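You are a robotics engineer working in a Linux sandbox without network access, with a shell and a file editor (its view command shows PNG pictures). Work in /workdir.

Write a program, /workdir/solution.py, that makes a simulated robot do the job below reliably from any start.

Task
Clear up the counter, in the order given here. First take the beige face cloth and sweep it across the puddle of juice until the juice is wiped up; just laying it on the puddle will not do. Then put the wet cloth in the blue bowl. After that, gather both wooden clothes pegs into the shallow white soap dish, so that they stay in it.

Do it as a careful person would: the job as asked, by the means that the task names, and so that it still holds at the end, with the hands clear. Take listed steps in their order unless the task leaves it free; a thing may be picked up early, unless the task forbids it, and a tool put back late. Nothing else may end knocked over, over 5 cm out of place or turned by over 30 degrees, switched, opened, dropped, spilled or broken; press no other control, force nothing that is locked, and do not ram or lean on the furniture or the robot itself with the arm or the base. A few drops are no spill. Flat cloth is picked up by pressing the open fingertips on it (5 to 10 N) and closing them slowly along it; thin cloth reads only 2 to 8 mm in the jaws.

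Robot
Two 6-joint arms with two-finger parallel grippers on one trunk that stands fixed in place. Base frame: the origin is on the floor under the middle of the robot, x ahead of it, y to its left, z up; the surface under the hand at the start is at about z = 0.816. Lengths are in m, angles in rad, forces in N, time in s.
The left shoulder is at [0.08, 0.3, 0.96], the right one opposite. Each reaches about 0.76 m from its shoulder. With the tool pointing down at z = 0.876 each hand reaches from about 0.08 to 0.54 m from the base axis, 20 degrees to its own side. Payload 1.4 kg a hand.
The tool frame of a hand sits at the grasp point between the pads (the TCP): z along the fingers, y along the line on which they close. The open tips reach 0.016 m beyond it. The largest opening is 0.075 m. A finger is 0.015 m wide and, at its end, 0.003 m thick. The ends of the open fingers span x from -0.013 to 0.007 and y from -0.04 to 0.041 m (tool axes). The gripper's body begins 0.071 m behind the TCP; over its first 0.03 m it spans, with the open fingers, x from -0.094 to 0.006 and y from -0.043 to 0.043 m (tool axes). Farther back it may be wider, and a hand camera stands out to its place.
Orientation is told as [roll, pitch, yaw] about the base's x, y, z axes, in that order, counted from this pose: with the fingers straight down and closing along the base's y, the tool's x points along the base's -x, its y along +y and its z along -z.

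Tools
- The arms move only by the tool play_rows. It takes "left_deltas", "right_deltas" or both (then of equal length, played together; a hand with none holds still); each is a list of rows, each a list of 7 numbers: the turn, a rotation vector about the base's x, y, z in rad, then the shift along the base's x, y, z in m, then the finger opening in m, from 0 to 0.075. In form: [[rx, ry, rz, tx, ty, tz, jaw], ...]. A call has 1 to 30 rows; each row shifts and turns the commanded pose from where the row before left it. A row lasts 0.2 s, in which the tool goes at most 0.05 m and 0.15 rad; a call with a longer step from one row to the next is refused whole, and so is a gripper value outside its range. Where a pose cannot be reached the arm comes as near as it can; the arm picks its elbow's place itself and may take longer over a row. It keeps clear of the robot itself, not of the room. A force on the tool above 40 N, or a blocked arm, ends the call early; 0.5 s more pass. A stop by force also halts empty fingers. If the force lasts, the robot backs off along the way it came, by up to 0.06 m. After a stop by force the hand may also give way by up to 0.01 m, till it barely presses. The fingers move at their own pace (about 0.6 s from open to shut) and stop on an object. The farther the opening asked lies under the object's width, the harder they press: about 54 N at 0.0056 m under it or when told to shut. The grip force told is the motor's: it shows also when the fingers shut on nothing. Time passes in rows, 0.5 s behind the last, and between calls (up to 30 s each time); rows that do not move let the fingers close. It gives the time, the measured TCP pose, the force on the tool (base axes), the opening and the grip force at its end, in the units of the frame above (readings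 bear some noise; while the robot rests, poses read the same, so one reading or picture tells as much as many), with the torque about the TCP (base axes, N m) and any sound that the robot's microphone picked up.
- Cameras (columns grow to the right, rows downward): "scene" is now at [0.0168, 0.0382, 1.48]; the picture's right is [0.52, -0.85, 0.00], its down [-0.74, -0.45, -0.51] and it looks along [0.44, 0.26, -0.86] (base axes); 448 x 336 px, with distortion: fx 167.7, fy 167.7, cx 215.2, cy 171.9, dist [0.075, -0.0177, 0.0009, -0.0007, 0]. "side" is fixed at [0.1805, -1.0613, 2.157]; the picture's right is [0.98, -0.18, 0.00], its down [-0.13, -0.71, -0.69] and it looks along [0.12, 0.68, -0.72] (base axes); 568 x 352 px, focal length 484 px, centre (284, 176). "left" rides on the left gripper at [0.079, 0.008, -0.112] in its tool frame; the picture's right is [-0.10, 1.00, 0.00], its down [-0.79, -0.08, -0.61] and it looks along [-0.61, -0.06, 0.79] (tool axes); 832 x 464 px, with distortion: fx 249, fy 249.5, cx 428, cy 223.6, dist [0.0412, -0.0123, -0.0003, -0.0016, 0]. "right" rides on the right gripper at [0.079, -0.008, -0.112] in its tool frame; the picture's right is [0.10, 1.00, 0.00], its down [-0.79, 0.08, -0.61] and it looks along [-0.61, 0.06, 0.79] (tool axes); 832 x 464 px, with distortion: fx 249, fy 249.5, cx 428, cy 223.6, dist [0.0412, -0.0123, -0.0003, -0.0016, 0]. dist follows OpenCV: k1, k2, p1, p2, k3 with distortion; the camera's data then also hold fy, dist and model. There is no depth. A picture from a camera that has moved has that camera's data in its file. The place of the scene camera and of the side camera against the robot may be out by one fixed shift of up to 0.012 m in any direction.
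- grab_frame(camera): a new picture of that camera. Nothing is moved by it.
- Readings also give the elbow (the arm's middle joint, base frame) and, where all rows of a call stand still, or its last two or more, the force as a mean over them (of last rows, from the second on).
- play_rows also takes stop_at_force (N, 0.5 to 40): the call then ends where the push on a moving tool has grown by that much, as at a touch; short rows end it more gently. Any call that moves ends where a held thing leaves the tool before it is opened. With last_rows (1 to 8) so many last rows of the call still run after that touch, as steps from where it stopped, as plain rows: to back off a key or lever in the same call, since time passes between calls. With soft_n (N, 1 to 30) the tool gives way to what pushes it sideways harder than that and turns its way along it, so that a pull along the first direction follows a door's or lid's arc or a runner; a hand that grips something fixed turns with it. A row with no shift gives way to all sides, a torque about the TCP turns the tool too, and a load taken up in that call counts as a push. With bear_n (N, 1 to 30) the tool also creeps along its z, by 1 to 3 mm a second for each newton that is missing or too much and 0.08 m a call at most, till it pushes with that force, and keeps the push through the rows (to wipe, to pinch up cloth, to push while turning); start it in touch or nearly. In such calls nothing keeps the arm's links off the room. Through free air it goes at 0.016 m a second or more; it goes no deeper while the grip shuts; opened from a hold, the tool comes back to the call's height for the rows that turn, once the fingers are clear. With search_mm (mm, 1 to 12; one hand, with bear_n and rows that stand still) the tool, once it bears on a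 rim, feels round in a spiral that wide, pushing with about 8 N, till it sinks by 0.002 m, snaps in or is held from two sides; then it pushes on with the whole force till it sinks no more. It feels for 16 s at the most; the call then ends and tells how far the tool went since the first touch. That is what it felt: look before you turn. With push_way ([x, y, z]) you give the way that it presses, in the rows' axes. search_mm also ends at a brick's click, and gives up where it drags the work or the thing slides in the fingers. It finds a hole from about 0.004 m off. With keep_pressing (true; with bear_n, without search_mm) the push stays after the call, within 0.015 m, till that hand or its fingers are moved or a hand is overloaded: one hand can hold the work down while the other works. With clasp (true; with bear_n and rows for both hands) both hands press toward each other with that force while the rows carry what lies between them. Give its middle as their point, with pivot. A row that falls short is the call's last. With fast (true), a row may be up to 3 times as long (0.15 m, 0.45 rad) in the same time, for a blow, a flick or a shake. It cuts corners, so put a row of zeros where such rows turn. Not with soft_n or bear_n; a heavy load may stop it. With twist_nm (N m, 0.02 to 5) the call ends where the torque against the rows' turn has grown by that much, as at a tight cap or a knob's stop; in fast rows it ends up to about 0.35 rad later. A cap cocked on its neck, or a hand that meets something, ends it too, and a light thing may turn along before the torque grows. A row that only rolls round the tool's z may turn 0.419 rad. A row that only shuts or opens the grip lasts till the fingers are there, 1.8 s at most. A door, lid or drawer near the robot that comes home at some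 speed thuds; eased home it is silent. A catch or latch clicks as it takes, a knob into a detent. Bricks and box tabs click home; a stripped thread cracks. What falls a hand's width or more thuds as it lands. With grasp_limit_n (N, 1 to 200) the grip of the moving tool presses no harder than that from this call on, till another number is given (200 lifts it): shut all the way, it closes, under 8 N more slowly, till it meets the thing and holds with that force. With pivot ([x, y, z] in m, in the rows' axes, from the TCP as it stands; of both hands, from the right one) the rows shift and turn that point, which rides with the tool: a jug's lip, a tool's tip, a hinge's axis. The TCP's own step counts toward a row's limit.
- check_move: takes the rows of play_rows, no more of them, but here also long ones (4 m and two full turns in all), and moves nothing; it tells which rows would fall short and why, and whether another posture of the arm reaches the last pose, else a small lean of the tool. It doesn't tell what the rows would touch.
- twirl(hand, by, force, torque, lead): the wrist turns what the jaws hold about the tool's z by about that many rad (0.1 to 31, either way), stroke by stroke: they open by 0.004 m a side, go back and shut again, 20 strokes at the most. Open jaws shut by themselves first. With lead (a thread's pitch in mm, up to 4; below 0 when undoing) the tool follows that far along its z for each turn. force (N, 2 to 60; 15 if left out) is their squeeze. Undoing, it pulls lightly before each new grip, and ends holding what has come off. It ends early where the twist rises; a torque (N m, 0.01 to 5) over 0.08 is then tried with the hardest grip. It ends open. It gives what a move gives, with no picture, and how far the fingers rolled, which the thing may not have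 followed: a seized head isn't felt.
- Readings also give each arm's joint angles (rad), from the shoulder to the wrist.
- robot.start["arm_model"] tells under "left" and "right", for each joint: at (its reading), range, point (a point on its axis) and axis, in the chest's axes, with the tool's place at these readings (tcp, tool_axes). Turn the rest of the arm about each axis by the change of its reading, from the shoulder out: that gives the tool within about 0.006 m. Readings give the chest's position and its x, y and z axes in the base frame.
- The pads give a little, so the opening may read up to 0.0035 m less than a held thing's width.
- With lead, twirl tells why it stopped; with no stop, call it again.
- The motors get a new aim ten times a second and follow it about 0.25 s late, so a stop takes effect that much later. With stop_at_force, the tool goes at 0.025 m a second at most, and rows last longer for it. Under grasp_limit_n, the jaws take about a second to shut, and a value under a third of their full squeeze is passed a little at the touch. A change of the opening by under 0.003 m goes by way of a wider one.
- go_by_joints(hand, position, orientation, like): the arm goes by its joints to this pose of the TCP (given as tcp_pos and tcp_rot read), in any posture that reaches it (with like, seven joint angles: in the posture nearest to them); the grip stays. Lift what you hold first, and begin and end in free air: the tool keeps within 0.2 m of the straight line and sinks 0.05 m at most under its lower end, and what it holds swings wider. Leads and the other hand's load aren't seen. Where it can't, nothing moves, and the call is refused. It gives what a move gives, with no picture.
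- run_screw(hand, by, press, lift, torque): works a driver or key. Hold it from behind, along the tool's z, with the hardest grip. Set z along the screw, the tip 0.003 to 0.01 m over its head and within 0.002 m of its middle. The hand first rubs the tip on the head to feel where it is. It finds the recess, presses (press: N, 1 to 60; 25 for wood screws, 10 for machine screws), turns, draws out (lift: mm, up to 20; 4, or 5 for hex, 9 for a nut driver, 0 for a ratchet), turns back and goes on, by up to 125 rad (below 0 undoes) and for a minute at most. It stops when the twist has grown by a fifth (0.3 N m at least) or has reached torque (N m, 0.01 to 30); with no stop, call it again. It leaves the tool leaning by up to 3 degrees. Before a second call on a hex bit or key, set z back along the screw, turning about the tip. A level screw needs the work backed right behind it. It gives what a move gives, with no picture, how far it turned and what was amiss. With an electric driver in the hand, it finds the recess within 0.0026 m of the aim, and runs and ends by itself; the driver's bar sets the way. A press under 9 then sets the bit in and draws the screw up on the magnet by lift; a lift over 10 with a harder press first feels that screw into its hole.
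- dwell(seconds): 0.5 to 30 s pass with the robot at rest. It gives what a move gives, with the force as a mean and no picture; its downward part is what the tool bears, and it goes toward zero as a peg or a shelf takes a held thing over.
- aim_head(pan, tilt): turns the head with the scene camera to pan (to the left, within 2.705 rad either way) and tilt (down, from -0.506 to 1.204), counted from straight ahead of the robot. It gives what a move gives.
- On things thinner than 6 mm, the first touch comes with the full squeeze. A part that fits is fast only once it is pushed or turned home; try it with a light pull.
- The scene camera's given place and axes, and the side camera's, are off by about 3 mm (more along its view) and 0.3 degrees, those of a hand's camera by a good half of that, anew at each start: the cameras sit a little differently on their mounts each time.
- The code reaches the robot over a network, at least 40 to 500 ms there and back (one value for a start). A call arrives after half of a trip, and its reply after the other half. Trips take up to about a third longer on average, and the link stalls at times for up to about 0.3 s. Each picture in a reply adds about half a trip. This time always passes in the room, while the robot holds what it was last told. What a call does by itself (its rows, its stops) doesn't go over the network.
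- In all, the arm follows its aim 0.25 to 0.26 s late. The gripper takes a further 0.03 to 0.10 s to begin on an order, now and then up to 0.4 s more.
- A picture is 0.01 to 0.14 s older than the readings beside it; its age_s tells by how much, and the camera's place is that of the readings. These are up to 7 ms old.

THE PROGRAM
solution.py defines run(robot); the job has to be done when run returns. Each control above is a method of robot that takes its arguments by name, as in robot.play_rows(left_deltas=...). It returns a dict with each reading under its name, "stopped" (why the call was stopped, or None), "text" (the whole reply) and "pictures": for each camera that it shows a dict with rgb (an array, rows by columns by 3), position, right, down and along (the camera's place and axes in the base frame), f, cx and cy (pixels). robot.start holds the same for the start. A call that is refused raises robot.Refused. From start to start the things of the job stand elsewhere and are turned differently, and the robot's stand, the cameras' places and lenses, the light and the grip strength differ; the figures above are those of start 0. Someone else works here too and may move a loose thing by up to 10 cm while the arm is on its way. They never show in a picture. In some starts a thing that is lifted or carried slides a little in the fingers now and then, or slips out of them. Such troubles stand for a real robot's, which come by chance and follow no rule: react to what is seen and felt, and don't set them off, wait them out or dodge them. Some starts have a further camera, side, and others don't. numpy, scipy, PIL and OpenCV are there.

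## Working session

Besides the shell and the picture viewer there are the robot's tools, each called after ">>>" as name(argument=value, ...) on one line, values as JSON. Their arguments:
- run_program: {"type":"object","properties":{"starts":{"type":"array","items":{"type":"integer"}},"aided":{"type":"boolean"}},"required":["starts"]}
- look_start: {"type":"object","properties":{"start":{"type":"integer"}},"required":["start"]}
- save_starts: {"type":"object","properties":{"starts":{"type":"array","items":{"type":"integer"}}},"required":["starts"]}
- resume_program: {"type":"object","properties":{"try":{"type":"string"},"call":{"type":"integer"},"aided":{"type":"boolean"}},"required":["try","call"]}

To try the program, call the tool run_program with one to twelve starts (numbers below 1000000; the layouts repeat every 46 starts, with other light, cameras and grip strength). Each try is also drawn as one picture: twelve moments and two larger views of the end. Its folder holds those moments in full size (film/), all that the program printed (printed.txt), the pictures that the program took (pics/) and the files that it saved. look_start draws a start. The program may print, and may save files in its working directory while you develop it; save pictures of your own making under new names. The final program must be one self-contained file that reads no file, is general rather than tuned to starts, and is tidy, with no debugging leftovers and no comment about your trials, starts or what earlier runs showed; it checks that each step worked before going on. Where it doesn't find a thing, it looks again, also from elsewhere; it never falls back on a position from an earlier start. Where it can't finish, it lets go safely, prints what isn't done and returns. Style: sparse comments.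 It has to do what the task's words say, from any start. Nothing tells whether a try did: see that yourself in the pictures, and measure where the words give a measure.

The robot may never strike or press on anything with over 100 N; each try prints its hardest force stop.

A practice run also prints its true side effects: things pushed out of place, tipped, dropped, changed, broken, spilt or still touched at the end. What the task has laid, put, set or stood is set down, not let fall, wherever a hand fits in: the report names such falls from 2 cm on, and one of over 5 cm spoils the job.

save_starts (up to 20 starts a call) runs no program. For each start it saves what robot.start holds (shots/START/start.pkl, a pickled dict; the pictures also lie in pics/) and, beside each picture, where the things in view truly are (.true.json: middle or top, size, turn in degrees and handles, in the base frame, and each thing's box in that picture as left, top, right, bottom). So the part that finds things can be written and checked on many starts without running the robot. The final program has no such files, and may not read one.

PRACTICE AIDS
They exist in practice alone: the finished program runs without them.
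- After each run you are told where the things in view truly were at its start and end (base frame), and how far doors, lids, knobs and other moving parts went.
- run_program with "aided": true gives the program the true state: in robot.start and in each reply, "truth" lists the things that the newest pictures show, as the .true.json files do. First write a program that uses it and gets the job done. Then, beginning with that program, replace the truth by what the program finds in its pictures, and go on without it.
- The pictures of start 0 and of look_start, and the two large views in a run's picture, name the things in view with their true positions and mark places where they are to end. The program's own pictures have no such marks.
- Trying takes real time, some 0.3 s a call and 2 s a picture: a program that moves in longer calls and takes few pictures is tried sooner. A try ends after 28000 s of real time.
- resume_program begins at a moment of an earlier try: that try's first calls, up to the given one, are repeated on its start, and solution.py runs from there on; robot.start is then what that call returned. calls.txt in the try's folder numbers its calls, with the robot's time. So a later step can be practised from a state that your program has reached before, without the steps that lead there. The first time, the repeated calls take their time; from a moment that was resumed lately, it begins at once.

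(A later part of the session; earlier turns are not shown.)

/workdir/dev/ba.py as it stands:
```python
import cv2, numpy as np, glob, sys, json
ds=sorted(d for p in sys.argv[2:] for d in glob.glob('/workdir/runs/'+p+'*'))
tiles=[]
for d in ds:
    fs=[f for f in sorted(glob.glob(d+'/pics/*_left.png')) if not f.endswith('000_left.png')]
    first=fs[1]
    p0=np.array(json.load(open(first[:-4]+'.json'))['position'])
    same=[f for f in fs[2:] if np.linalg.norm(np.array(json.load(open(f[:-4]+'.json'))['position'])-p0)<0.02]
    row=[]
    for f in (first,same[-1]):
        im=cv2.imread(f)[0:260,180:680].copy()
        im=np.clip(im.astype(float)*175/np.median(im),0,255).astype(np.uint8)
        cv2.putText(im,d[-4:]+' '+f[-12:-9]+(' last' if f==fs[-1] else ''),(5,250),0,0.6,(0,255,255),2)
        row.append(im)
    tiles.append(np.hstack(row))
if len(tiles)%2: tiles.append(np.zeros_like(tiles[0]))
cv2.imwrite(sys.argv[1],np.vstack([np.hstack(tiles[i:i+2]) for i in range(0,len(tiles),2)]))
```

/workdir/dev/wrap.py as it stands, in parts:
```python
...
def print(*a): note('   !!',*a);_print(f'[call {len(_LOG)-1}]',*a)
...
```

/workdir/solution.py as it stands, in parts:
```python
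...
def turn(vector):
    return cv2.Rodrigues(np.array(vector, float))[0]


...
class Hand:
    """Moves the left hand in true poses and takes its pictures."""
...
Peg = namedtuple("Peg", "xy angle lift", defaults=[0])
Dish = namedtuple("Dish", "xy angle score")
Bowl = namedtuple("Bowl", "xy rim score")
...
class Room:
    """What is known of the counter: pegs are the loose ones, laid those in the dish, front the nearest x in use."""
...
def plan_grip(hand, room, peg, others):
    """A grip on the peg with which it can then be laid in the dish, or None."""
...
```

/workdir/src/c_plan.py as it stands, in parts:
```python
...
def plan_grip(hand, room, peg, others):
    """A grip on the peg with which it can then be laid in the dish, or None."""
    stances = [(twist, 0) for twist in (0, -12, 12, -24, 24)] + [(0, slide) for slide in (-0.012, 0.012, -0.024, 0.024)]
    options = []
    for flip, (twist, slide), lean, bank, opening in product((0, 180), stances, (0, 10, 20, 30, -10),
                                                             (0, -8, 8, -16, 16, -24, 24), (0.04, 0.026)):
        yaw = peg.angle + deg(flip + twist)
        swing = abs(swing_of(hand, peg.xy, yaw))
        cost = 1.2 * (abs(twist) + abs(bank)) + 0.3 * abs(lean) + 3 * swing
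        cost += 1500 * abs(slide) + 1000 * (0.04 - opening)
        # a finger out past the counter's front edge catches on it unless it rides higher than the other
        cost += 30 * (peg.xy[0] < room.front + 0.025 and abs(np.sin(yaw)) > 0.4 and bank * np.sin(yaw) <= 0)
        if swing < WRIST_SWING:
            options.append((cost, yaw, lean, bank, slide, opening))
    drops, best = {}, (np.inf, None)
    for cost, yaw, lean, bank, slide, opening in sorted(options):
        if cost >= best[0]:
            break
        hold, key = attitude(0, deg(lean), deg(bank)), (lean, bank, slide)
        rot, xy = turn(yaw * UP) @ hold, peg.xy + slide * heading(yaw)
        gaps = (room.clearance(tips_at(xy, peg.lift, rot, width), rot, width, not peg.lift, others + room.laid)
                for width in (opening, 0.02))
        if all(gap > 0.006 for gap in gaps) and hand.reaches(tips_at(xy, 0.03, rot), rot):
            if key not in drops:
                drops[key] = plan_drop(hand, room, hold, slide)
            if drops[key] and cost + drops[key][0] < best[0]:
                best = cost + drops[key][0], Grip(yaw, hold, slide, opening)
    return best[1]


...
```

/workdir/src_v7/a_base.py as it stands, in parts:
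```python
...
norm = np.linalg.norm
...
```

```bash
cd /workdir; cat > dev/gripcmp.py <<'E'
import pickle, json, glob, numpy as np, importlib.util, time
def load(p,n):
    sp=importlib.util.spec_from_file_location(n,p);m=importlib.util.module_from_spec(sp);sp.loader.exec_module(m);return m
old,new=load('/workdir/dev/final_v7.py','o'),load('/workdir/solution.py','n')
class R: pass
changed=near=0
for k in range(46):
    r=R();r.start=pickle.load(open(f'/workdir/shots/{k}/start.pkl','rb'))
    things={}
    for f in glob.glob(f'/workdir/shots/{k}/pics/*.true.json'):
        for t in json.load(open(f))['things']: things[(t['name'],tuple(t['centre']))]=t
    get=lambda n:[t for (m,_),t in things.items() if m==n]
    cloth=get('face cloth')[0]['centre']; edge=cloth[0]-0.39
    if not get('soap dish'): print(k,'no dish'); continue
    out=[]
    for m in (old,new):
        hand=m.Hand(r);room=m.Room(hand.arm);d=get('soap dish')[0];b=get('small plastic bowl')[0]
        room.dish=m.Dish(np.array(d['centre'][:2]),np.radians(d['yaw']),1);room.bowl=m.Bowl(np.array(b['centre'][:2]),0.071,1);room.wall=cloth[1]+0.2
        pegs=[m.Peg(np.array(t['centre'][:2]),np.radians(t['yaw'])) for t in get('clothes peg')]
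        room.front=min(t.xy[0] for t in (room.dish,room.bowl,*pegs))
        res=[]
        for p in pegs:
            g=m.plan_grip(hand,room,p,[q for q in pegs if q is not p])
            rot=m.turn(g.yaw*m.UP)@g.hold; a=rot[:,1]
            res.append((round(p.xy[0]-edge,3),round(abs(a[0]),2),round(np.degrees(-np.arcsin(a[2])*np.sign(a[0]))),g.opening))
        out.append(res)
    for o,n in zip(*out):
        changed+=o!=n
        if o[0]<0.028 or (o!=n and n[2]!=8): print(k,'gap %.3f'%o[0],'old',[float(x) for x in o[1:]],'new',[float(x) for x in n[1:]])
print('changed',changed)
E
python3 dev/gripcmp.py
```

```text
6 gap 0.025 old [1.0, 0.0, 0.04] new [0.99, 8.0, 0.04]
15 gap 0.015 old [0.97, 0.0, 0.04] new [0.96, 8.0, 0.04]
16 gap 0.015 old [0.99, 0.0, 0.04] new [0.98, 8.0, 0.04]
17 gap 0.026 old [0.95, 0.0, 0.04] new [0.94, 8.0, 0.04]
19 gap 0.020 old [0.91, 0.0, 0.04] new [0.9, 8.0, 0.04]
21 gap 0.020 old [0.97, 0.0, 0.04] new [0.96, 8.0, 0.04]
24 gap 0.022 old [0.99, 0.0, 0.04] new [0.98, 8.0, 0.04]
29 gap 0.022 old [1.0, 0.0, 0.04] new [0.99, 8.0, 0.04]
31 gap 0.012 old [1.0, 0.0, 0.04] new [0.99, 8.0, 0.04]
39 gap 0.024 old [1.0, 0.0, 0.04] new [0.99, 8.0, 0.04]
changed 50
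```

```bash
cd /workdir; sed -i 's/room.front + 0.025 and abs(np.sin(yaw)) > 0.4 and/room.front + 0.02 and abs(np.sin(yaw)) > 0.6 and/' src/c_plan.py; sh mk.sh final; python3 dev/gripcmp.py | tail -11 | cut -c1-80; awk 'length>120' solution.py; md5sum solution.py; cp solution.py dev/final_v8.py
```

```text
1269 solution.py
6 gap 0.025 old [1.0, 0.0, 0.04] new [0.99, 8.0, 0.04]
15 gap 0.015 old [0.97, 0.0, 0.04] new [0.96, 8.0, 0.04]
16 gap 0.015 old [0.99, 0.0, 0.04] new [0.98, 8.0, 0.04]
17 gap 0.026 old [0.95, 0.0, 0.04] new [0.94, 8.0, 0.04]
19 gap 0.020 old [0.91, 0.0, 0.04] new [0.9, 8.0, 0.04]
21 gap 0.020 old [0.97, 0.0, 0.04] new [0.96, 8.0, 0.04]
24 gap 0.022 old [0.99, 0.0, 0.04] new [0.98, 8.0, 0.04]
29 gap 0.022 old [1.0, 0.0, 0.04] new [0.99, 8.0, 0.04]
31 gap 0.012 old [1.0, 0.0, 0.04] new [0.99, 8.0, 0.04]
39 gap 0.024 old [1.0, 0.0, 0.04] new [0.99, 8.0, 0.04]
changed 40
162b44ffd18da6d0d670ca2a68771f4a  solution.py
```

>>> run_program(starts=[1181,1227,1273,1165,1166,1169,1171,1174,1179,1189,1156,1167])

```text
start 1181: the program ran to its end; ended at 277 s after 92 calls; force stops 0; side effects: none; picture: runs/047_start1181/film.png
truly, at the start (base frame, m): face cloth middle [0.765, 0.378, 0.82]; small plastic bowl middle [0.509, 0.035, 0.852], turned -3.0 degrees; clothes peg middle [0.387, 0.355, 0.821], turned 95.0 degrees; soap dish middle [0.573, 0.427, 0.828], turned 106.0 degrees; clothes peg middle [0.498, 0.157, 0.821], turned 162.0 degrees; top towel drawer middle [0.593, 0.294, 0.657], slid to 0.0 (shut 0.0, open 0.4); nail brush middle [0.73, 0.18, 0.833], turned -5.0 degrees; sponge middle [0.73, 0.07, 0.832]
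truly, at the end (base frame, m): face cloth middle [0.496, 0.021, 0.851]; small plastic bowl middle [0.509, 0.035, 0.852], turned -3.0 degrees; clothes peg middle [0.592, 0.432, 0.83], turned -92.0 degrees; soap dish middle [0.573, 0.427, 0.828], turned 106.0 degrees; clothes peg middle [0.56, 0.433, 0.83], turned -94.0 degrees; nail brush middle [0.73, 0.18, 0.833], turned -5.0 degrees; sponge middle [0.73, 0.07, 0.832]
truly, parts that move: top towel drawer slides from 0 (shut) to 400 (open) mm: 0 at the start, 0 to 0 on the way, 0 at the end; shower gel bottle flip lid turns from 0 (shut) to 150 (open) degrees: -0 at the start, -0 to -0 on the way, -0 at the end; cream cleaner flip lid turns from 0 (shut) to 150 (open) degrees: -0 at the start, -0 to -0 on the way, -0 at the end; conditioner bottle flip lid turns from 0 (shut) to 150 (open) degrees: -0 at the start, -0 to -0 on the way, -0 at the end; second towel drawer slides from 0 (shut) to 400 (open) mm: 0 at the start, 0 to 0 on the way, 0 at the end; spray bottle trigger turns from 0 (shut) to 20 (open) degrees: -0 at the start, -0 to -0 on the way, -0 at the end
Setback: the fingers did not shut on the peg alone

start 1227: the program ran to its end; ended at 234 s after 75 calls; force stops 0; side effects: none; picture: runs/047_start1227/film.png
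truly, at the start (base frame, m): face cloth middle [0.765, 0.378, 0.82]; small plastic bowl middle [0.509, 0.035, 0.852], turned -3.0 degrees; clothes peg middle [0.387, 0.355, 0.821], turned 95.0 degrees; soap dish middle [0.573, 0.427, 0.828], turned 106.0 degrees; clothes peg middle [0.498, 0.157, 0.821], turned 162.0 degrees; top towel drawer middle [0.593, 0.294, 0.657], slid to 0.0 (shut 0.0, open 0.4); nail brush middle [0.73, 0.18, 0.833], turned -5.0 degrees; sponge middle [0.73, 0.07, 0.832]
truly, at the end (base frame, m): face cloth middle [0.501, 0.027, 0.849]; small plastic bowl middle [0.509, 0.035, 0.852], turned -3.0 degrees; clothes peg middle [0.567, 0.427, 0.83], turned -63.0 degrees; soap dish middle [0.578, 0.427, 0.828], turned 107.0 degrees; clothes peg middle [0.604, 0.432, 0.83], turned -75.0 degrees; nail brush middle [0.73, 0.18, 0.833], turned -5.0 degrees; sponge middle [0.73, 0.07, 0.832]
truly, parts that move: top towel drawer slides from 0 (shut) to 400 (open) mm: 0 at the start, 0 to 0 on the way, 0 at the end; shower gel bottle flip lid turns from 0 (shut) to 150 (open) degrees: -0 at the start, -0 to -0 on the way, -0 at the end; cream cleaner flip lid turns from 0 (shut) to 150 (open) degrees: -0 at the start, -0 to -0 on the way, -0 at the end; conditioner bottle flip lid turns from 0 (shut) to 150 (open) degrees: -0 at the start, -0 to -0 on the way, -0 at the end; second towel drawer slides from 0 (shut) to 400 (open) mm: 0 at the start, 0 to 0 on the way, 0 at the end; spray bottle trigger turns from 0 (shut) to 20 (open) degrees: -0 at the start, -0 to -0 on the way, -0 at the end

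start 1273: the program ran to its end; ended at 226 s after 87 calls; force stops 0; side effects: none; picture: runs/047_start1273/film.png
truly, at the start (base frame, m): face cloth middle [0.765, 0.378, 0.82]; small plastic bowl middle [0.509, 0.035, 0.852], turned -3.0 degrees; clothes peg middle [0.387, 0.355, 0.821], turned 95.0 degrees; soap dish middle [0.573, 0.427, 0.828], turned 106.0 degrees; clothes peg middle [0.498, 0.157, 0.821], turned 162.0 degrees; top towel drawer middle [0.593, 0.294, 0.657], slid to 0.0 (shut 0.0, open 0.4); nail brush middle [0.73, 0.18, 0.833], turned -5.0 degrees; sponge middle [0.73, 0.07, 0.832]
truly, at the end (base frame, m): face cloth middle [0.497, 0.021, 0.849]; small plastic bowl middle [0.509, 0.035, 0.852], turned -3.0 degrees; clothes peg middle [0.563, 0.43, 0.83], turned -64.0 degrees; soap dish middle [0.575, 0.428, 0.828], turned 106.0 degrees; clothes peg middle [0.601, 0.438, 0.829], turned -67.0 degrees; nail brush middle [0.73, 0.18, 0.833], turned -5.0 degrees; sponge middle [0.73, 0.07, 0.832]
truly, parts that move: top towel drawer slides from 0 (shut) to 400 (open) mm: 0 at the start, 0 to 0 on the way, 0 at the end; shower gel bottle flip lid turns from 0 (shut) to 150 (open) degrees: -0 at the start, -0 to -0 on the way, -0 at the end; cream cleaner flip lid turns from 0 (shut) to 150 (open) degrees: -0 at the start, -0 to -0 on the way, -0 at the end; conditioner bottle flip lid turns from 0 (shut) to 150 (open) degrees: -0 at the start, -0 to -0 on the way, -0 at the end; second towel drawer slides from 0 (shut) to 400 (open) mm: 0 at the start, 0 to 0 on the way, 0 at the end; spray bottle trigger turns from 0 (shut) to 20 (open) degrees: -0 at the start, -0 to -0 on the way, -0 at the end

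start 1165: the program ran to its end; ended at 242 s after 86 calls; force stops 0; side effects: none; picture: runs/047_start1165/film.png
truly, at the start (base frame, m): face cloth middle [0.715, 0.278, 0.82]; small plastic bowl middle [0.475, -0.107, 0.852], turned -40.0 degrees; clothes peg middle [0.396, 0.281, 0.821], turned -171.0 degrees; soap dish middle [0.427, 0.414, 0.828], turned 34.0 degrees; clothes peg middle [0.34, 0.139, 0.821], turned -76.0 degrees; top towel drawer middle [0.543, 0.194, 0.657], slid to 0.0 (shut 0.0, open 0.4); nail brush middle [0.68, 0.08, 0.833], turned -5.0 degrees; sponge middle [0.68, -0.03, 0.832]; left cupboard door middle [0.359, -0.291, 0.443], turned to 0.0 degrees (shut 0.0, open 95.0)
truly, at the end (base frame, m): face cloth middle [0.487, -0.097, 0.85]; small plastic bowl middle [0.475, -0.107, 0.852], turned -40.0 degrees; clothes peg middle [0.427, 0.406, 0.83], turned -165.0 degrees; soap dish middle [0.426, 0.415, 0.828], turned 32.0 degrees; clothes peg middle [0.418, 0.438, 0.83], turned 21.0 degrees; sponge middle [0.68, -0.03, 0.832]; nail brush middle [0.68, 0.08, 0.833], turned -5.0 degrees; left cupboard door middle [0.359, -0.291, 0.443], turned to 0.0 degrees (shut 0.0, open 95.0); top towel drawer middle [0.543, 0.194, 0.657], slid to 0.0 (shut 0.0, open 0.4)
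truly, parts that move: top towel drawer slides from 0 (shut) to 400 (open) mm: 0 at the start, 0 to 0 on the way, 0 at the end; left cupboard door turns from 0 (shut) to 95 (open) degrees: 0 at the start, 0 to 0 on the way, 0 at the end; shower gel bottle flip lid turns from 0 (shut) to 150 (open) degrees: -0 at the start, -0 to -0 on the way, -0 at the end; conditioner bottle flip lid turns from 0 (shut) to 150 (open) degrees: -0 at the start, -0 to -0 on the way, -0 at the end; cream cleaner flip lid turns from 0 (shut) to 150 (open) degrees: -0 at the start, -0 to -0 on the way, -0 at the end; second towel drawer slides from 0 (shut) to 400 (open) mm: 0 at the start, 0 to 0 on the way, 0 at the end; spray bottle trigger turns from 0 (shut) to 20 (open) degrees: -0 at the start, -0 to -0 on the way, -0 at the end
Setback: the fingers did not shut on the peg alone

start 1166: the program ran to its end; ended at 206 s after 81 calls; force stops 0; side effects: none; picture: runs/047_start1166/film.png
truly, at the start (base frame, m): face cloth middle [0.765, 0.328, 0.82]; small plastic bowl middle [0.512, -0.037, 0.852], turned 57.0 degrees; clothes peg middle [0.39, 0.35, 0.821], turned -99.0 degrees; soap dish middle [0.502, 0.44, 0.828], turned -96.0 degrees; clothes peg middle [0.533, 0.136, 0.821], turned -19.0 degrees; top towel drawer middle [0.593, 0.244, 0.657], slid to 0.0 (shut 0.0, open 0.4); nail brush middle [0.73, 0.13, 0.833], turned -5.0 degrees; sponge middle [0.73, 0.02, 0.832]; left cupboard door middle [0.409, -0.241, 0.443], turned to 0.0 degrees (shut 0.0, open 95.0)
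truly, at the end (base frame, m): face cloth middle [0.501, -0.047, 0.849]; small plastic bowl middle [0.512, -0.037, 0.852], turned 57.0 degrees; clothes peg middle [0.491, 0.446, 0.83], turned -108.0 degrees; soap dish middle [0.502, 0.44, 0.828], turned -96.0 degrees; clothes peg middle [0.517, 0.435, 0.83], turned 72.0 degrees; nail brush middle [0.73, 0.13, 0.833], turned -5.0 degrees; left cupboard door middle [0.409, -0.241, 0.443], turned to 0.0 degrees (shut 0.0, open 95.0)
truly, parts that move: top towel drawer slides from 0 (shut) to 400 (open) mm: 0 at the start, 0 to 0 on the way, 0 at the end; left cupboard door turns from 0 (shut) to 95 (open) degrees: 0 at the start, 0 to 0 on the way, 0 at the end; shower gel bottle flip lid turns from 0 (shut) to 150 (open) degrees: -0 at the start, -0 to -0 on the way, -0 at the end; conditioner bottle flip lid turns from 0 (shut) to 150 (open) degrees: -0 at the start, -0 to -0 on the way, -0 at the end; cream cleaner flip lid turns from 0 (shut) to 150 (open) degrees: -0 at the start, -0 to -0 on the way, -0 at the end; second towel drawer slides from 0 (shut) to 400 (open) mm: 0 at the start, 0 to 0 on the way, 0 at the end; spray bottle trigger turns from 0 (shut) to 20 (open) degrees: -0 at the start, -0 to -0 on the way, -0 at the end

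start 1169: the program ran to its end; ended at 252 s after 94 calls; force stops 0; side effects: none; picture: runs/047_start1169/film.png
truly, at the start (base frame, m): face cloth middle [0.765, 0.328, 0.82]; small plastic bowl middle [0.532, 0.007, 0.852], turned 112.0 degrees; clothes peg middle [0.395, 0.268, 0.821], turned -114.0 degrees; soap dish middle [0.52, 0.388, 0.828], turned 160.0 degrees; clothes peg middle [0.464, 0.225, 0.821], turned -122.0 degrees; top towel drawer middle [0.593, 0.244, 0.657], slid to 0.0 (shut 0.0, open 0.4); nail brush middle [0.73, 0.13, 0.833], turned -5.0 degrees; sponge middle [0.73, 0.02, 0.832]; left cupboard door middle [0.409, -0.241, 0.443], turned to 0.0 degrees (shut 0.0, open 95.0)
truly, at the end (base frame, m): face cloth middle [0.54, 0.007, 0.847]; small plastic bowl middle [0.532, 0.007, 0.852], turned 112.0 degrees; clothes peg middle [0.523, 0.377, 0.83], turned 178.0 degrees; soap dish middle [0.52, 0.386, 0.828], turned 160.0 degrees; clothes peg middle [0.519, 0.405, 0.83], turned 179.0 degrees; nail brush middle [0.73, 0.13, 0.833], turned -5.0 degrees; left cupboard door middle [0.409, -0.241, 0.443], turned to 0.0 degrees (shut 0.0, open 95.0)
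truly, parts that move: top towel drawer slides from 0 (shut) to 400 (open) mm: 0 at the start, 0 to 0 on the way, 0 at the end; left cupboard door turns from 0 (shut) to 95 (open) degrees: 0 at the start, 0 to 0 on the way, 0 at the end; shower gel bottle flip lid turns from 0 (shut) to 150 (open) degrees: -0 at the start, -0 to -0 on the way, -0 at the end; conditioner bottle flip lid turns from 0 (shut) to 150 (open) degrees: -0 at the start, -0 to -0 on the way, -0 at the end; second towel drawer slides from 0 (shut) to 400 (open) mm: 0 at the start, 0 to 0 on the way, 0 at the end; cream cleaner flip lid turns from 0 (shut) to 150 (open) degrees: -0 at the start, -0 to -0 on the way, -0 at the end
Setback: the fingers did not shut on the peg alone

start 1171: the program ran to its end; ended at 261 s after 92 calls; force stops 0; side effects: none; picture: runs/047_start1171/film.png
truly, at the start (base frame, m): face cloth middle [0.765, 0.328, 0.82]; small plastic bowl middle [0.52, 0.005, 0.852], turned 146.0 degrees; clothes peg middle [0.475, 0.19, 0.821], turned 78.0 degrees; soap dish middle [0.467, 0.423, 0.828], turned 73.0 degrees; clothes peg middle [0.395, 0.268, 0.821], turned 103.0 degrees; top towel drawer middle [0.593, 0.244, 0.657], slid to 0.0 (shut 0.0, open 0.4); nail brush middle [0.73, 0.13, 0.833], turned -5.0 degrees; sponge middle [0.73, 0.02, 0.832]; left cupboard door middle [0.409, -0.241, 0.443], turned to 0.0 degrees (shut 0.0, open 95.0)
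truly, at the end (base frame, m): face cloth middle [0.514, 0.007, 0.849]; small plastic bowl middle [0.52, 0.005, 0.852], turned 146.0 degrees; clothes peg middle [0.491, 0.412, 0.829], turned -107.0 degrees; soap dish middle [0.467, 0.421, 0.828], turned 74.0 degrees; clothes peg middle [0.46, 0.424, 0.83], turned -97.0 degrees; nail brush middle [0.73, 0.13, 0.833], turned -5.0 degrees; left cupboard door middle [0.409, -0.241, 0.443], turned to 0.0 degrees (shut 0.0, open 95.0)
truly, parts that move: top towel drawer slides from 0 (shut) to 400 (open) mm: 0 at the start, 0 to 0 on the way, 0 at the end; left cupboard door turns from 0 (shut) to 95 (open) degrees: 0 at the start, 0 to 0 on the way, 0 at the end; shower gel bottle flip lid turns from 0 (shut) to 150 (open) degrees: -0 at the start, -0 to -0 on the way, -0 at the end; conditioner bottle flip lid turns from 0 (shut) to 150 (open) degrees: -0 at the start, -0 to -0 on the way, -0 at the end; cream cleaner flip lid turns from 0 (shut) to 150 (open) degrees: -0 at the start, -0 to -0 on the way, -0 at the end; second towel drawer slides from 0 (shut) to 400 (open) mm: 0 at the start, 0 to 0 on the way, 0 at the end
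Setback: the fingers did not shut on the peg alone

start 1174: the program ran to its end; ended at 208 s after 79 calls; force stops 0; side effects: none; picture: runs/047_start1174/film.png
truly, at the start (base frame, m): face cloth middle [0.765, 0.328, 0.82]; small plastic bowl middle [0.56, 0.033, 0.852], turned 77.0 degrees; clothes peg middle [0.468, 0.274, 0.821], turned 102.0 degrees; soap dish middle [0.562, 0.418, 0.828], turned 94.0 degrees; clothes peg middle [0.397, 0.139, 0.821], turned -82.0 degrees; top towel drawer middle [0.593, 0.244, 0.657], slid to 0.0 (shut 0.0, open 0.4); nail brush middle [0.73, 0.13, 0.833], turned -5.0 degrees; sponge middle [0.73, 0.02, 0.832]; left cupboard door middle [0.409, -0.241, 0.443], turned to 0.0 degrees (shut 0.0, open 95.0)
truly, at the end (base frame, m): face cloth middle [0.557, 0.033, 0.85]; small plastic bowl middle [0.56, 0.033, 0.852], turned 77.0 degrees; clothes peg middle [0.552, 0.428, 0.83], turned -101.0 degrees; soap dish middle [0.563, 0.418, 0.828], turned 94.0 degrees; clothes peg middle [0.579, 0.405, 0.83], turned 79.0 degrees; nail brush middle [0.73, 0.13, 0.833], turned -5.0 degrees; left cupboard door middle [0.409, -0.241, 0.443], turned to 0.0 degrees (shut 0.0, open 95.0)
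truly, parts that move: top towel drawer slides from 0 (shut) to 400 (open) mm: 0 at the start, 0 to 0 on the way, 0 at the end; left cupboard door turns from 0 (shut) to 95 (open) degrees: 0 at the start, 0 to 0 on the way, 0 at the end; shower gel bottle flip lid turns from 0 (shut) to 150 (open) degrees: -0 at the start, -0 to -0 on the way, -0 at the end; conditioner bottle flip lid turns from 0 (shut) to 150 (open) degrees: -0 at the start, -0 to -0 on the way, -0 at the end; cream cleaner flip lid turns from 0 (shut) to 150 (open) degrees: -0 at the start, -0 to -0 on the way, -0 at the end; second towel drawer slides from 0 (shut) to 400 (open) mm: 0 at the start, 0 to 0 on the way, 0 at the end

start 1179: the program ran to its end; ended at 257 s after 102 calls; force stops 0; side effects: none; picture: runs/047_start1179/film.png
truly, at the start (base frame, m): face cloth middle [0.765, 0.328, 0.82]; small plastic bowl middle [0.529, -0.053, 0.852], turned -150.0 degrees; clothes peg middle [0.397, 0.27, 0.821], turned 87.0 degrees; soap dish middle [0.44, 0.408, 0.828], turned -39.0 degrees; clothes peg middle [0.446, 0.176, 0.821], turned -94.0 degrees; top towel drawer middle [0.593, 0.244, 0.657], slid to 0.0 (shut 0.0, open 0.4); nail brush middle [0.73, 0.13, 0.833], turned -5.0 degrees; sponge middle [0.73, 0.02, 0.832]; left cupboard door middle [0.409, -0.241, 0.443], turned to 0.0 degrees (shut 0.0, open 95.0)
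truly, at the end (base frame, m): face cloth middle [0.53, -0.056, 0.846]; small plastic bowl middle [0.529, -0.053, 0.852], turned -150.0 degrees; clothes peg middle [0.436, 0.399, 0.83], turned 154.0 degrees; soap dish middle [0.437, 0.409, 0.828], turned -39.0 degrees; clothes peg middle [0.448, 0.424, 0.83], turned 154.0 degrees; nail brush middle [0.73, 0.13, 0.833], turned -5.0 degrees; left cupboard door middle [0.409, -0.241, 0.443], turned to 0.0 degrees (shut 0.0, open 95.0)
truly, parts that move: top towel drawer slides from 0 (shut) to 400 (open) mm: 0 at the start, 0 to 0 on the way, 0 at the end; left cupboard door turns from 0 (shut) to 95 (open) degrees: 0 at the start, 0 to 0 on the way, 0 at the end; shower gel bottle flip lid turns from 0 (shut) to 150 (open) degrees: -0 at the start, -0 to -0 on the way, -0 at the end; conditioner bottle flip lid turns from 0 (shut) to 150 (open) degrees: -0 at the start, -0 to -0 on the way, -0 at the end; cream cleaner flip lid turns from 0 (shut) to 150 (open) degrees: -0 at the start, -0 to -0 on the way, -0 at the end; second towel drawer slides from 0 (shut) to 400 (open) mm: 0 at the start, 0 to 0 on the way, 0 at the end; spray bottle trigger turns from 0 (shut) to 20 (open) degrees: -0 at the start, -0 to -0 on the way, -0 at the end
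Setback: the fingers did not shut on the peg alone

start 1189: the program ran to its end; ended at 223 s after 79 calls; force stops 0; side effects: none; picture: runs/047_start1189/film.png
truly, at the start (base frame, m): face cloth middle [0.765, 0.278, 0.82]; small plastic bowl middle [0.553, -0.044, 0.852], turned 88.0 degrees; clothes peg middle [0.431, 0.184, 0.821], turned -173.0 degrees; soap dish middle [0.493, 0.36, 0.828], turned -38.0 degrees; clothes peg middle [0.399, 0.049, 0.821], turned 88.0 degrees; top towel drawer middle [0.593, 0.194, 0.657], slid to 0.0 (shut 0.0, open 0.4); nail brush middle [0.73, 0.08, 0.833], turned -5.0 degrees; sponge middle [0.73, -0.03, 0.832]; left cupboard door middle [0.409, -0.291, 0.443], turned to 0.0 degrees (shut 0.0, open 95.0)
truly, at the end (base frame, m): face cloth middle [0.563, -0.044, 0.85]; small plastic bowl middle [0.553, -0.044, 0.852], turned 88.0 degrees; clothes peg middle [0.504, 0.371, 0.83], turned 157.0 degrees; soap dish middle [0.492, 0.359, 0.828], turned -39.0 degrees; clothes peg middle [0.486, 0.346, 0.83], turned 158.0 degrees; sponge middle [0.73, -0.03, 0.832]; nail brush middle [0.73, 0.08, 0.833], turned -5.0 degrees; left cupboard door middle [0.409, -0.291, 0.443], turned to 0.0 degrees (shut 0.0, open 95.0)
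truly, parts that move: top towel drawer slides from 0 (shut) to 400 (open) mm: 0 at the start, 0 to 0 on the way, 0 at the end; left cupboard door turns from 0 (shut) to 95 (open) degrees: 0 at the start, 0 to 0 on the way, 0 at the end; shower gel bottle flip lid turns from 0 (shut) to 150 (open) degrees: -0 at the start, -0 to -0 on the way, -0 at the end; conditioner bottle flip lid turns from 0 (shut) to 150 (open) degrees: -0 at the start, -0 to -0 on the way, -0 at the end; cream cleaner flip lid turns from 0 (shut) to 150 (open) degrees: -0 at the start, -0 to -0 on the way, -0 at the end; second towel drawer slides from 0 (shut) to 400 (open) mm: 0 at the start, 0 to 0 on the way, 0 at the end; spray bottle trigger turns from 0 (shut) to 20 (open) degrees: -0 at the start, -0 to -0 on the way, -0 at the end

start 1156: the program ran to its end; ended at 236 s after 79 calls; force stops 0; side effects: none; picture: runs/047_start1156/film.png
truly, at the start (base frame, m): face cloth middle [0.765, 0.278, 0.82]; small plastic bowl middle [0.508, -0.031, 0.852], turned 85.0 degrees; clothes peg middle [0.466, 0.155, 0.821], turned 87.0 degrees; soap dish middle [0.515, 0.372, 0.828], turned -68.0 degrees; clothes peg middle [0.4, 0.211, 0.821], turned 88.0 degrees; top towel drawer middle [0.593, 0.194, 0.657], slid to 0.0 (shut 0.0, open 0.4); nail brush middle [0.73, 0.08, 0.833], turned -5.0 degrees; sponge middle [0.73, -0.03, 0.832]; left cupboard door middle [0.409, -0.291, 0.443], turned to 0.0 degrees (shut 0.0, open 95.0)
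truly, at the end (base frame, m): face cloth middle [0.498, -0.056, 0.853]; small plastic bowl middle [0.508, -0.031, 0.852], turned 85.0 degrees; clothes peg middle [0.51, 0.368, 0.83], turned 123.0 degrees; soap dish middle [0.516, 0.374, 0.828], turned -68.0 degrees; clothes peg middle [0.534, 0.391, 0.83], turned -62.0 degrees; sponge middle [0.73, -0.03, 0.832]; nail brush middle [0.73, 0.08, 0.833], turned -5.0 degrees; left cupboard door middle [0.409, -0.291, 0.443], turned to 0.0 degrees (shut 0.0, open 95.0)
truly, parts that move: top towel drawer slides from 0 (shut) to 400 (open) mm: 0 at the start, 0 to 0 on the way, 0 at the end; left cupboard door turns from 0 (shut) to 95 (open) degrees: 0 at the start, 0 to 0 on the way, 0 at the end; shower gel bottle flip lid turns from 0 (shut) to 150 (open) degrees: -0 at the start, -0 to -0 on the way, -0 at the end; second towel drawer slides from 0 (shut) to 400 (open) mm: 0 at the start, 0 to 0 on the way, 0 at the end; conditioner bottle flip lid turns from 0 (shut) to 150 (open) degrees: -0 at the start, -0 to -0 on the way, -0 at the end; cream cleaner flip lid turns from 0 (shut) to 150 (open) degrees: -0 at the start, -0 to -0 on the way, -0 at the end; spray bottle trigger turns from 0 (shut) to 20 (open) degrees: -0 at the start, -0 to -0 on the way, -0 at the end

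start 1167: the program ran to its end; ended at 197 s after 73 calls; force stops 0; side effects: none; picture: runs/047_start1167/film.png
truly, at the start (base frame, m): face cloth middle [0.765, 0.378, 0.82]; small plastic bowl middle [0.527, 0.054, 0.852], turned -180.0 degrees; clothes peg middle [0.401, 0.364, 0.821], turned 109.0 degrees; soap dish middle [0.512, 0.425, 0.828], turned -147.0 degrees; clothes peg middle [0.43, 0.173, 0.821], turned 158.0 degrees; top towel drawer middle [0.593, 0.294, 0.657], slid to 0.0 (shut 0.0, open 0.4); nail brush middle [0.73, 0.18, 0.833], turned -5.0 degrees; sponge middle [0.73, 0.07, 0.832]
truly, at the end (base frame, m): face cloth middle [0.528, 0.065, 0.847]; small plastic bowl middle [0.527, 0.054, 0.852], turned -180.0 degrees; clothes peg middle [0.509, 0.436, 0.83], turned -146.0 degrees; soap dish middle [0.512, 0.424, 0.828], turned -147.0 degrees; clothes peg middle [0.518, 0.411, 0.83], turned -147.0 degrees; nail brush middle [0.73, 0.18, 0.833], turned -5.0 degrees; sponge middle [0.73, 0.07, 0.832]
truly, parts that move: top towel drawer slides from 0 (shut) to 400 (open) mm: 0 at the start, 0 to 0 on the way, 0 at the end; shower gel bottle flip lid turns from 0 (shut) to 150 (open) degrees: -0 at the start, -0 to -0 on the way, -0 at the end; conditioner bottle flip lid turns from 0 (shut) to 150 (open) degrees: -0 at the start, -0 to -0 on the way, -0 at the end; cream cleaner flip lid turns from 0 (shut) to 150 (open) degrees: -0 at the start, -0 to -0 on the way, -0 at the end; second towel drawer slides from 0 (shut) to 400 (open) mm: 0 at the start, 0 to 0 on the way, 0 at the end; spray bottle trigger turns from 0 (shut) to 20 (open) degrees: -0 at the start, -0 to -0 on the way, -0 at the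 end
```

```bash
cd /workdir; cat > dev/missed.py <<'E'
import cv2, numpy as np, glob, sys, json
tiles=[]
for d in sorted(d for p in sys.argv[2:] for d in glob.glob('/workdir/runs/'+p+'*')):
    if 'Setback' not in open(d+'/printed.txt').read(): continue
    fs=[f for f in sorted(glob.glob(d+'/pics/*_left.png')) if not f.endswith('000_left.png')]
    P=[np.array(json.load(open(f[:-4]+'.json'))['position']) for f in fs]
    L=[i for i,p in enumerate(P) if np.linalg.norm(p-P[0])<0.02]
    for a,b in zip(L[1:],L[2:]):
        if b-a==3:
            row=[]
            for i in (a,b):
                im=cv2.imread(fs[i])[70:200,270:690].copy()
                im=np.clip(im*(150/np.median(im)),0,255).astype(np.uint8)
                cv2.putText(im,d[-4:]+' '+fs[i][-12:-9],(5,18),0,0.5,(0,255,255),2);row.append(im)
            tiles.append(np.vstack(row))
tiles+=[np.zeros_like(tiles[0])]*(-len(tiles)%3)
cv2.imwrite(sys.argv[1],np.vstack([np.hstack(tiles[i:i+3]) for i in range(0,len(tiles),3)]))
E
python3 dev/missed.py dev/a.png 047_
```

```text
(no output)
```

View /workdir/dev/a.png

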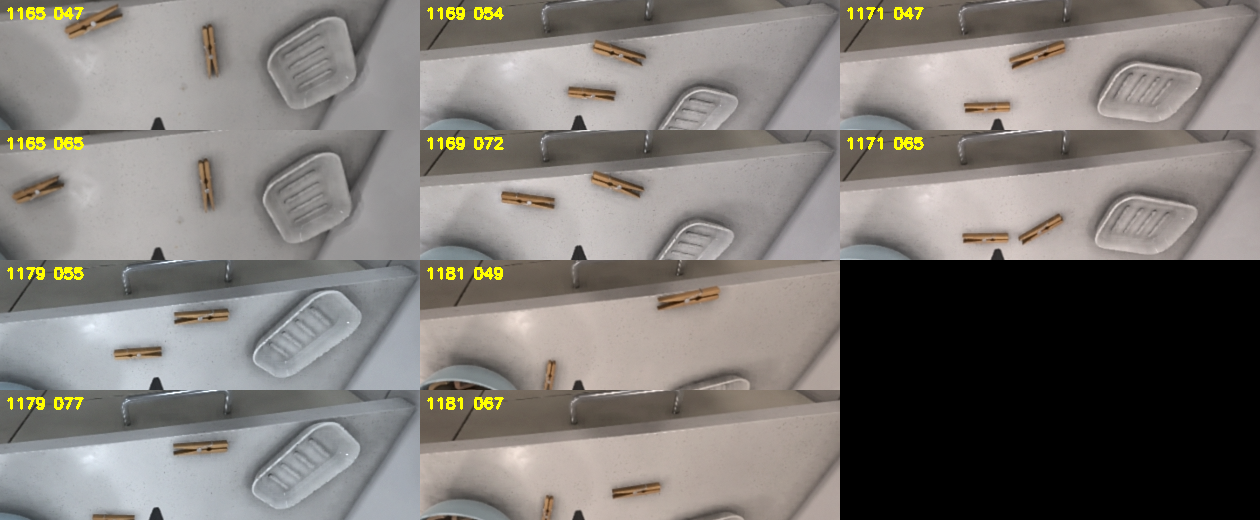

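```bash
cd /workdir; python3 dev/ba.py dev/a.png 047_; python3 -c "
import cv2
im=cv2.imread('dev/a.png');cv2.imwrite('dev/a.png',cv2.resize(im,None,fx=0.75,fy=0.75,interpolation=cv2.INTER_AREA))"
```

```text
(no output)
```

View /workdir/dev/a.png

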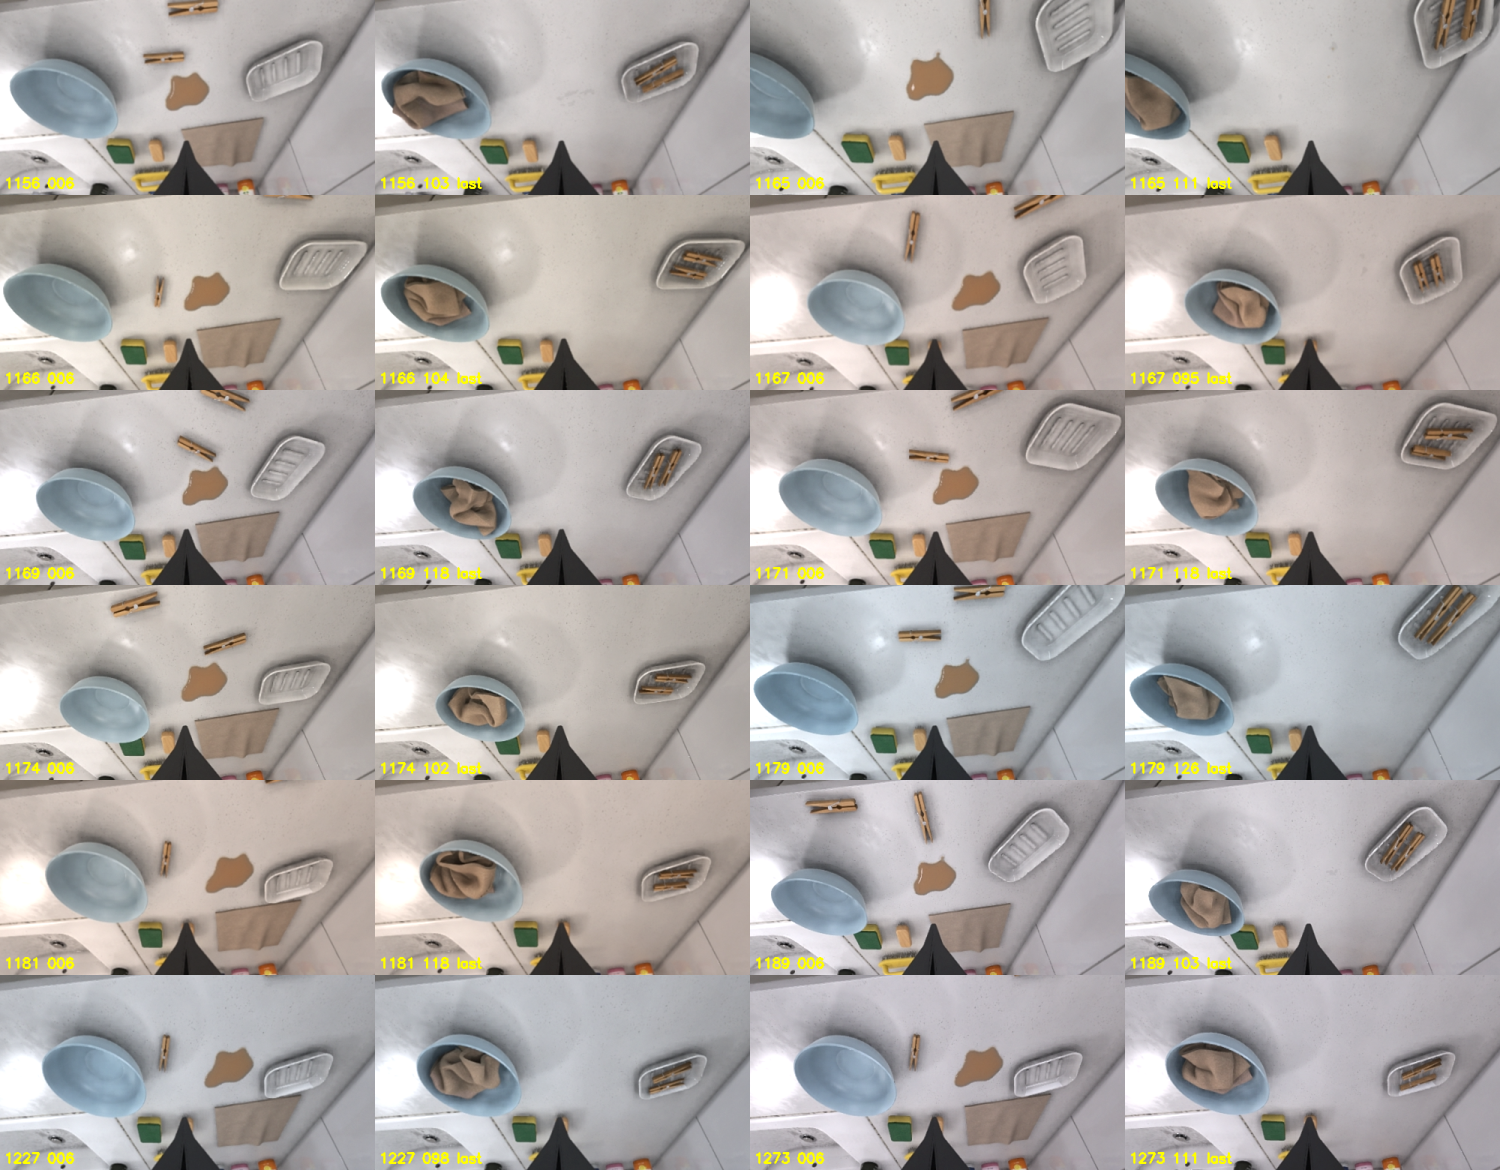

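```bash
cd /workdir && md5sum solution.py dev/final_v8.py && wc -l solution.py && ls && ls -d tries/* 2>/dev/null | tail -5
```

```text
162b44ffd18da6d0d670ca2a68771f4a  solution.py
162b44ffd18da6d0d670ca2a68771f4a  dev/final_v8.py
1269 solution.py
__pycache__
dev
mk.sh
pics
runs
shots
solution.py
src
src_v1
src_v2
src_v3
src_v4
src_v5
src_v6
src_v7
start0
```

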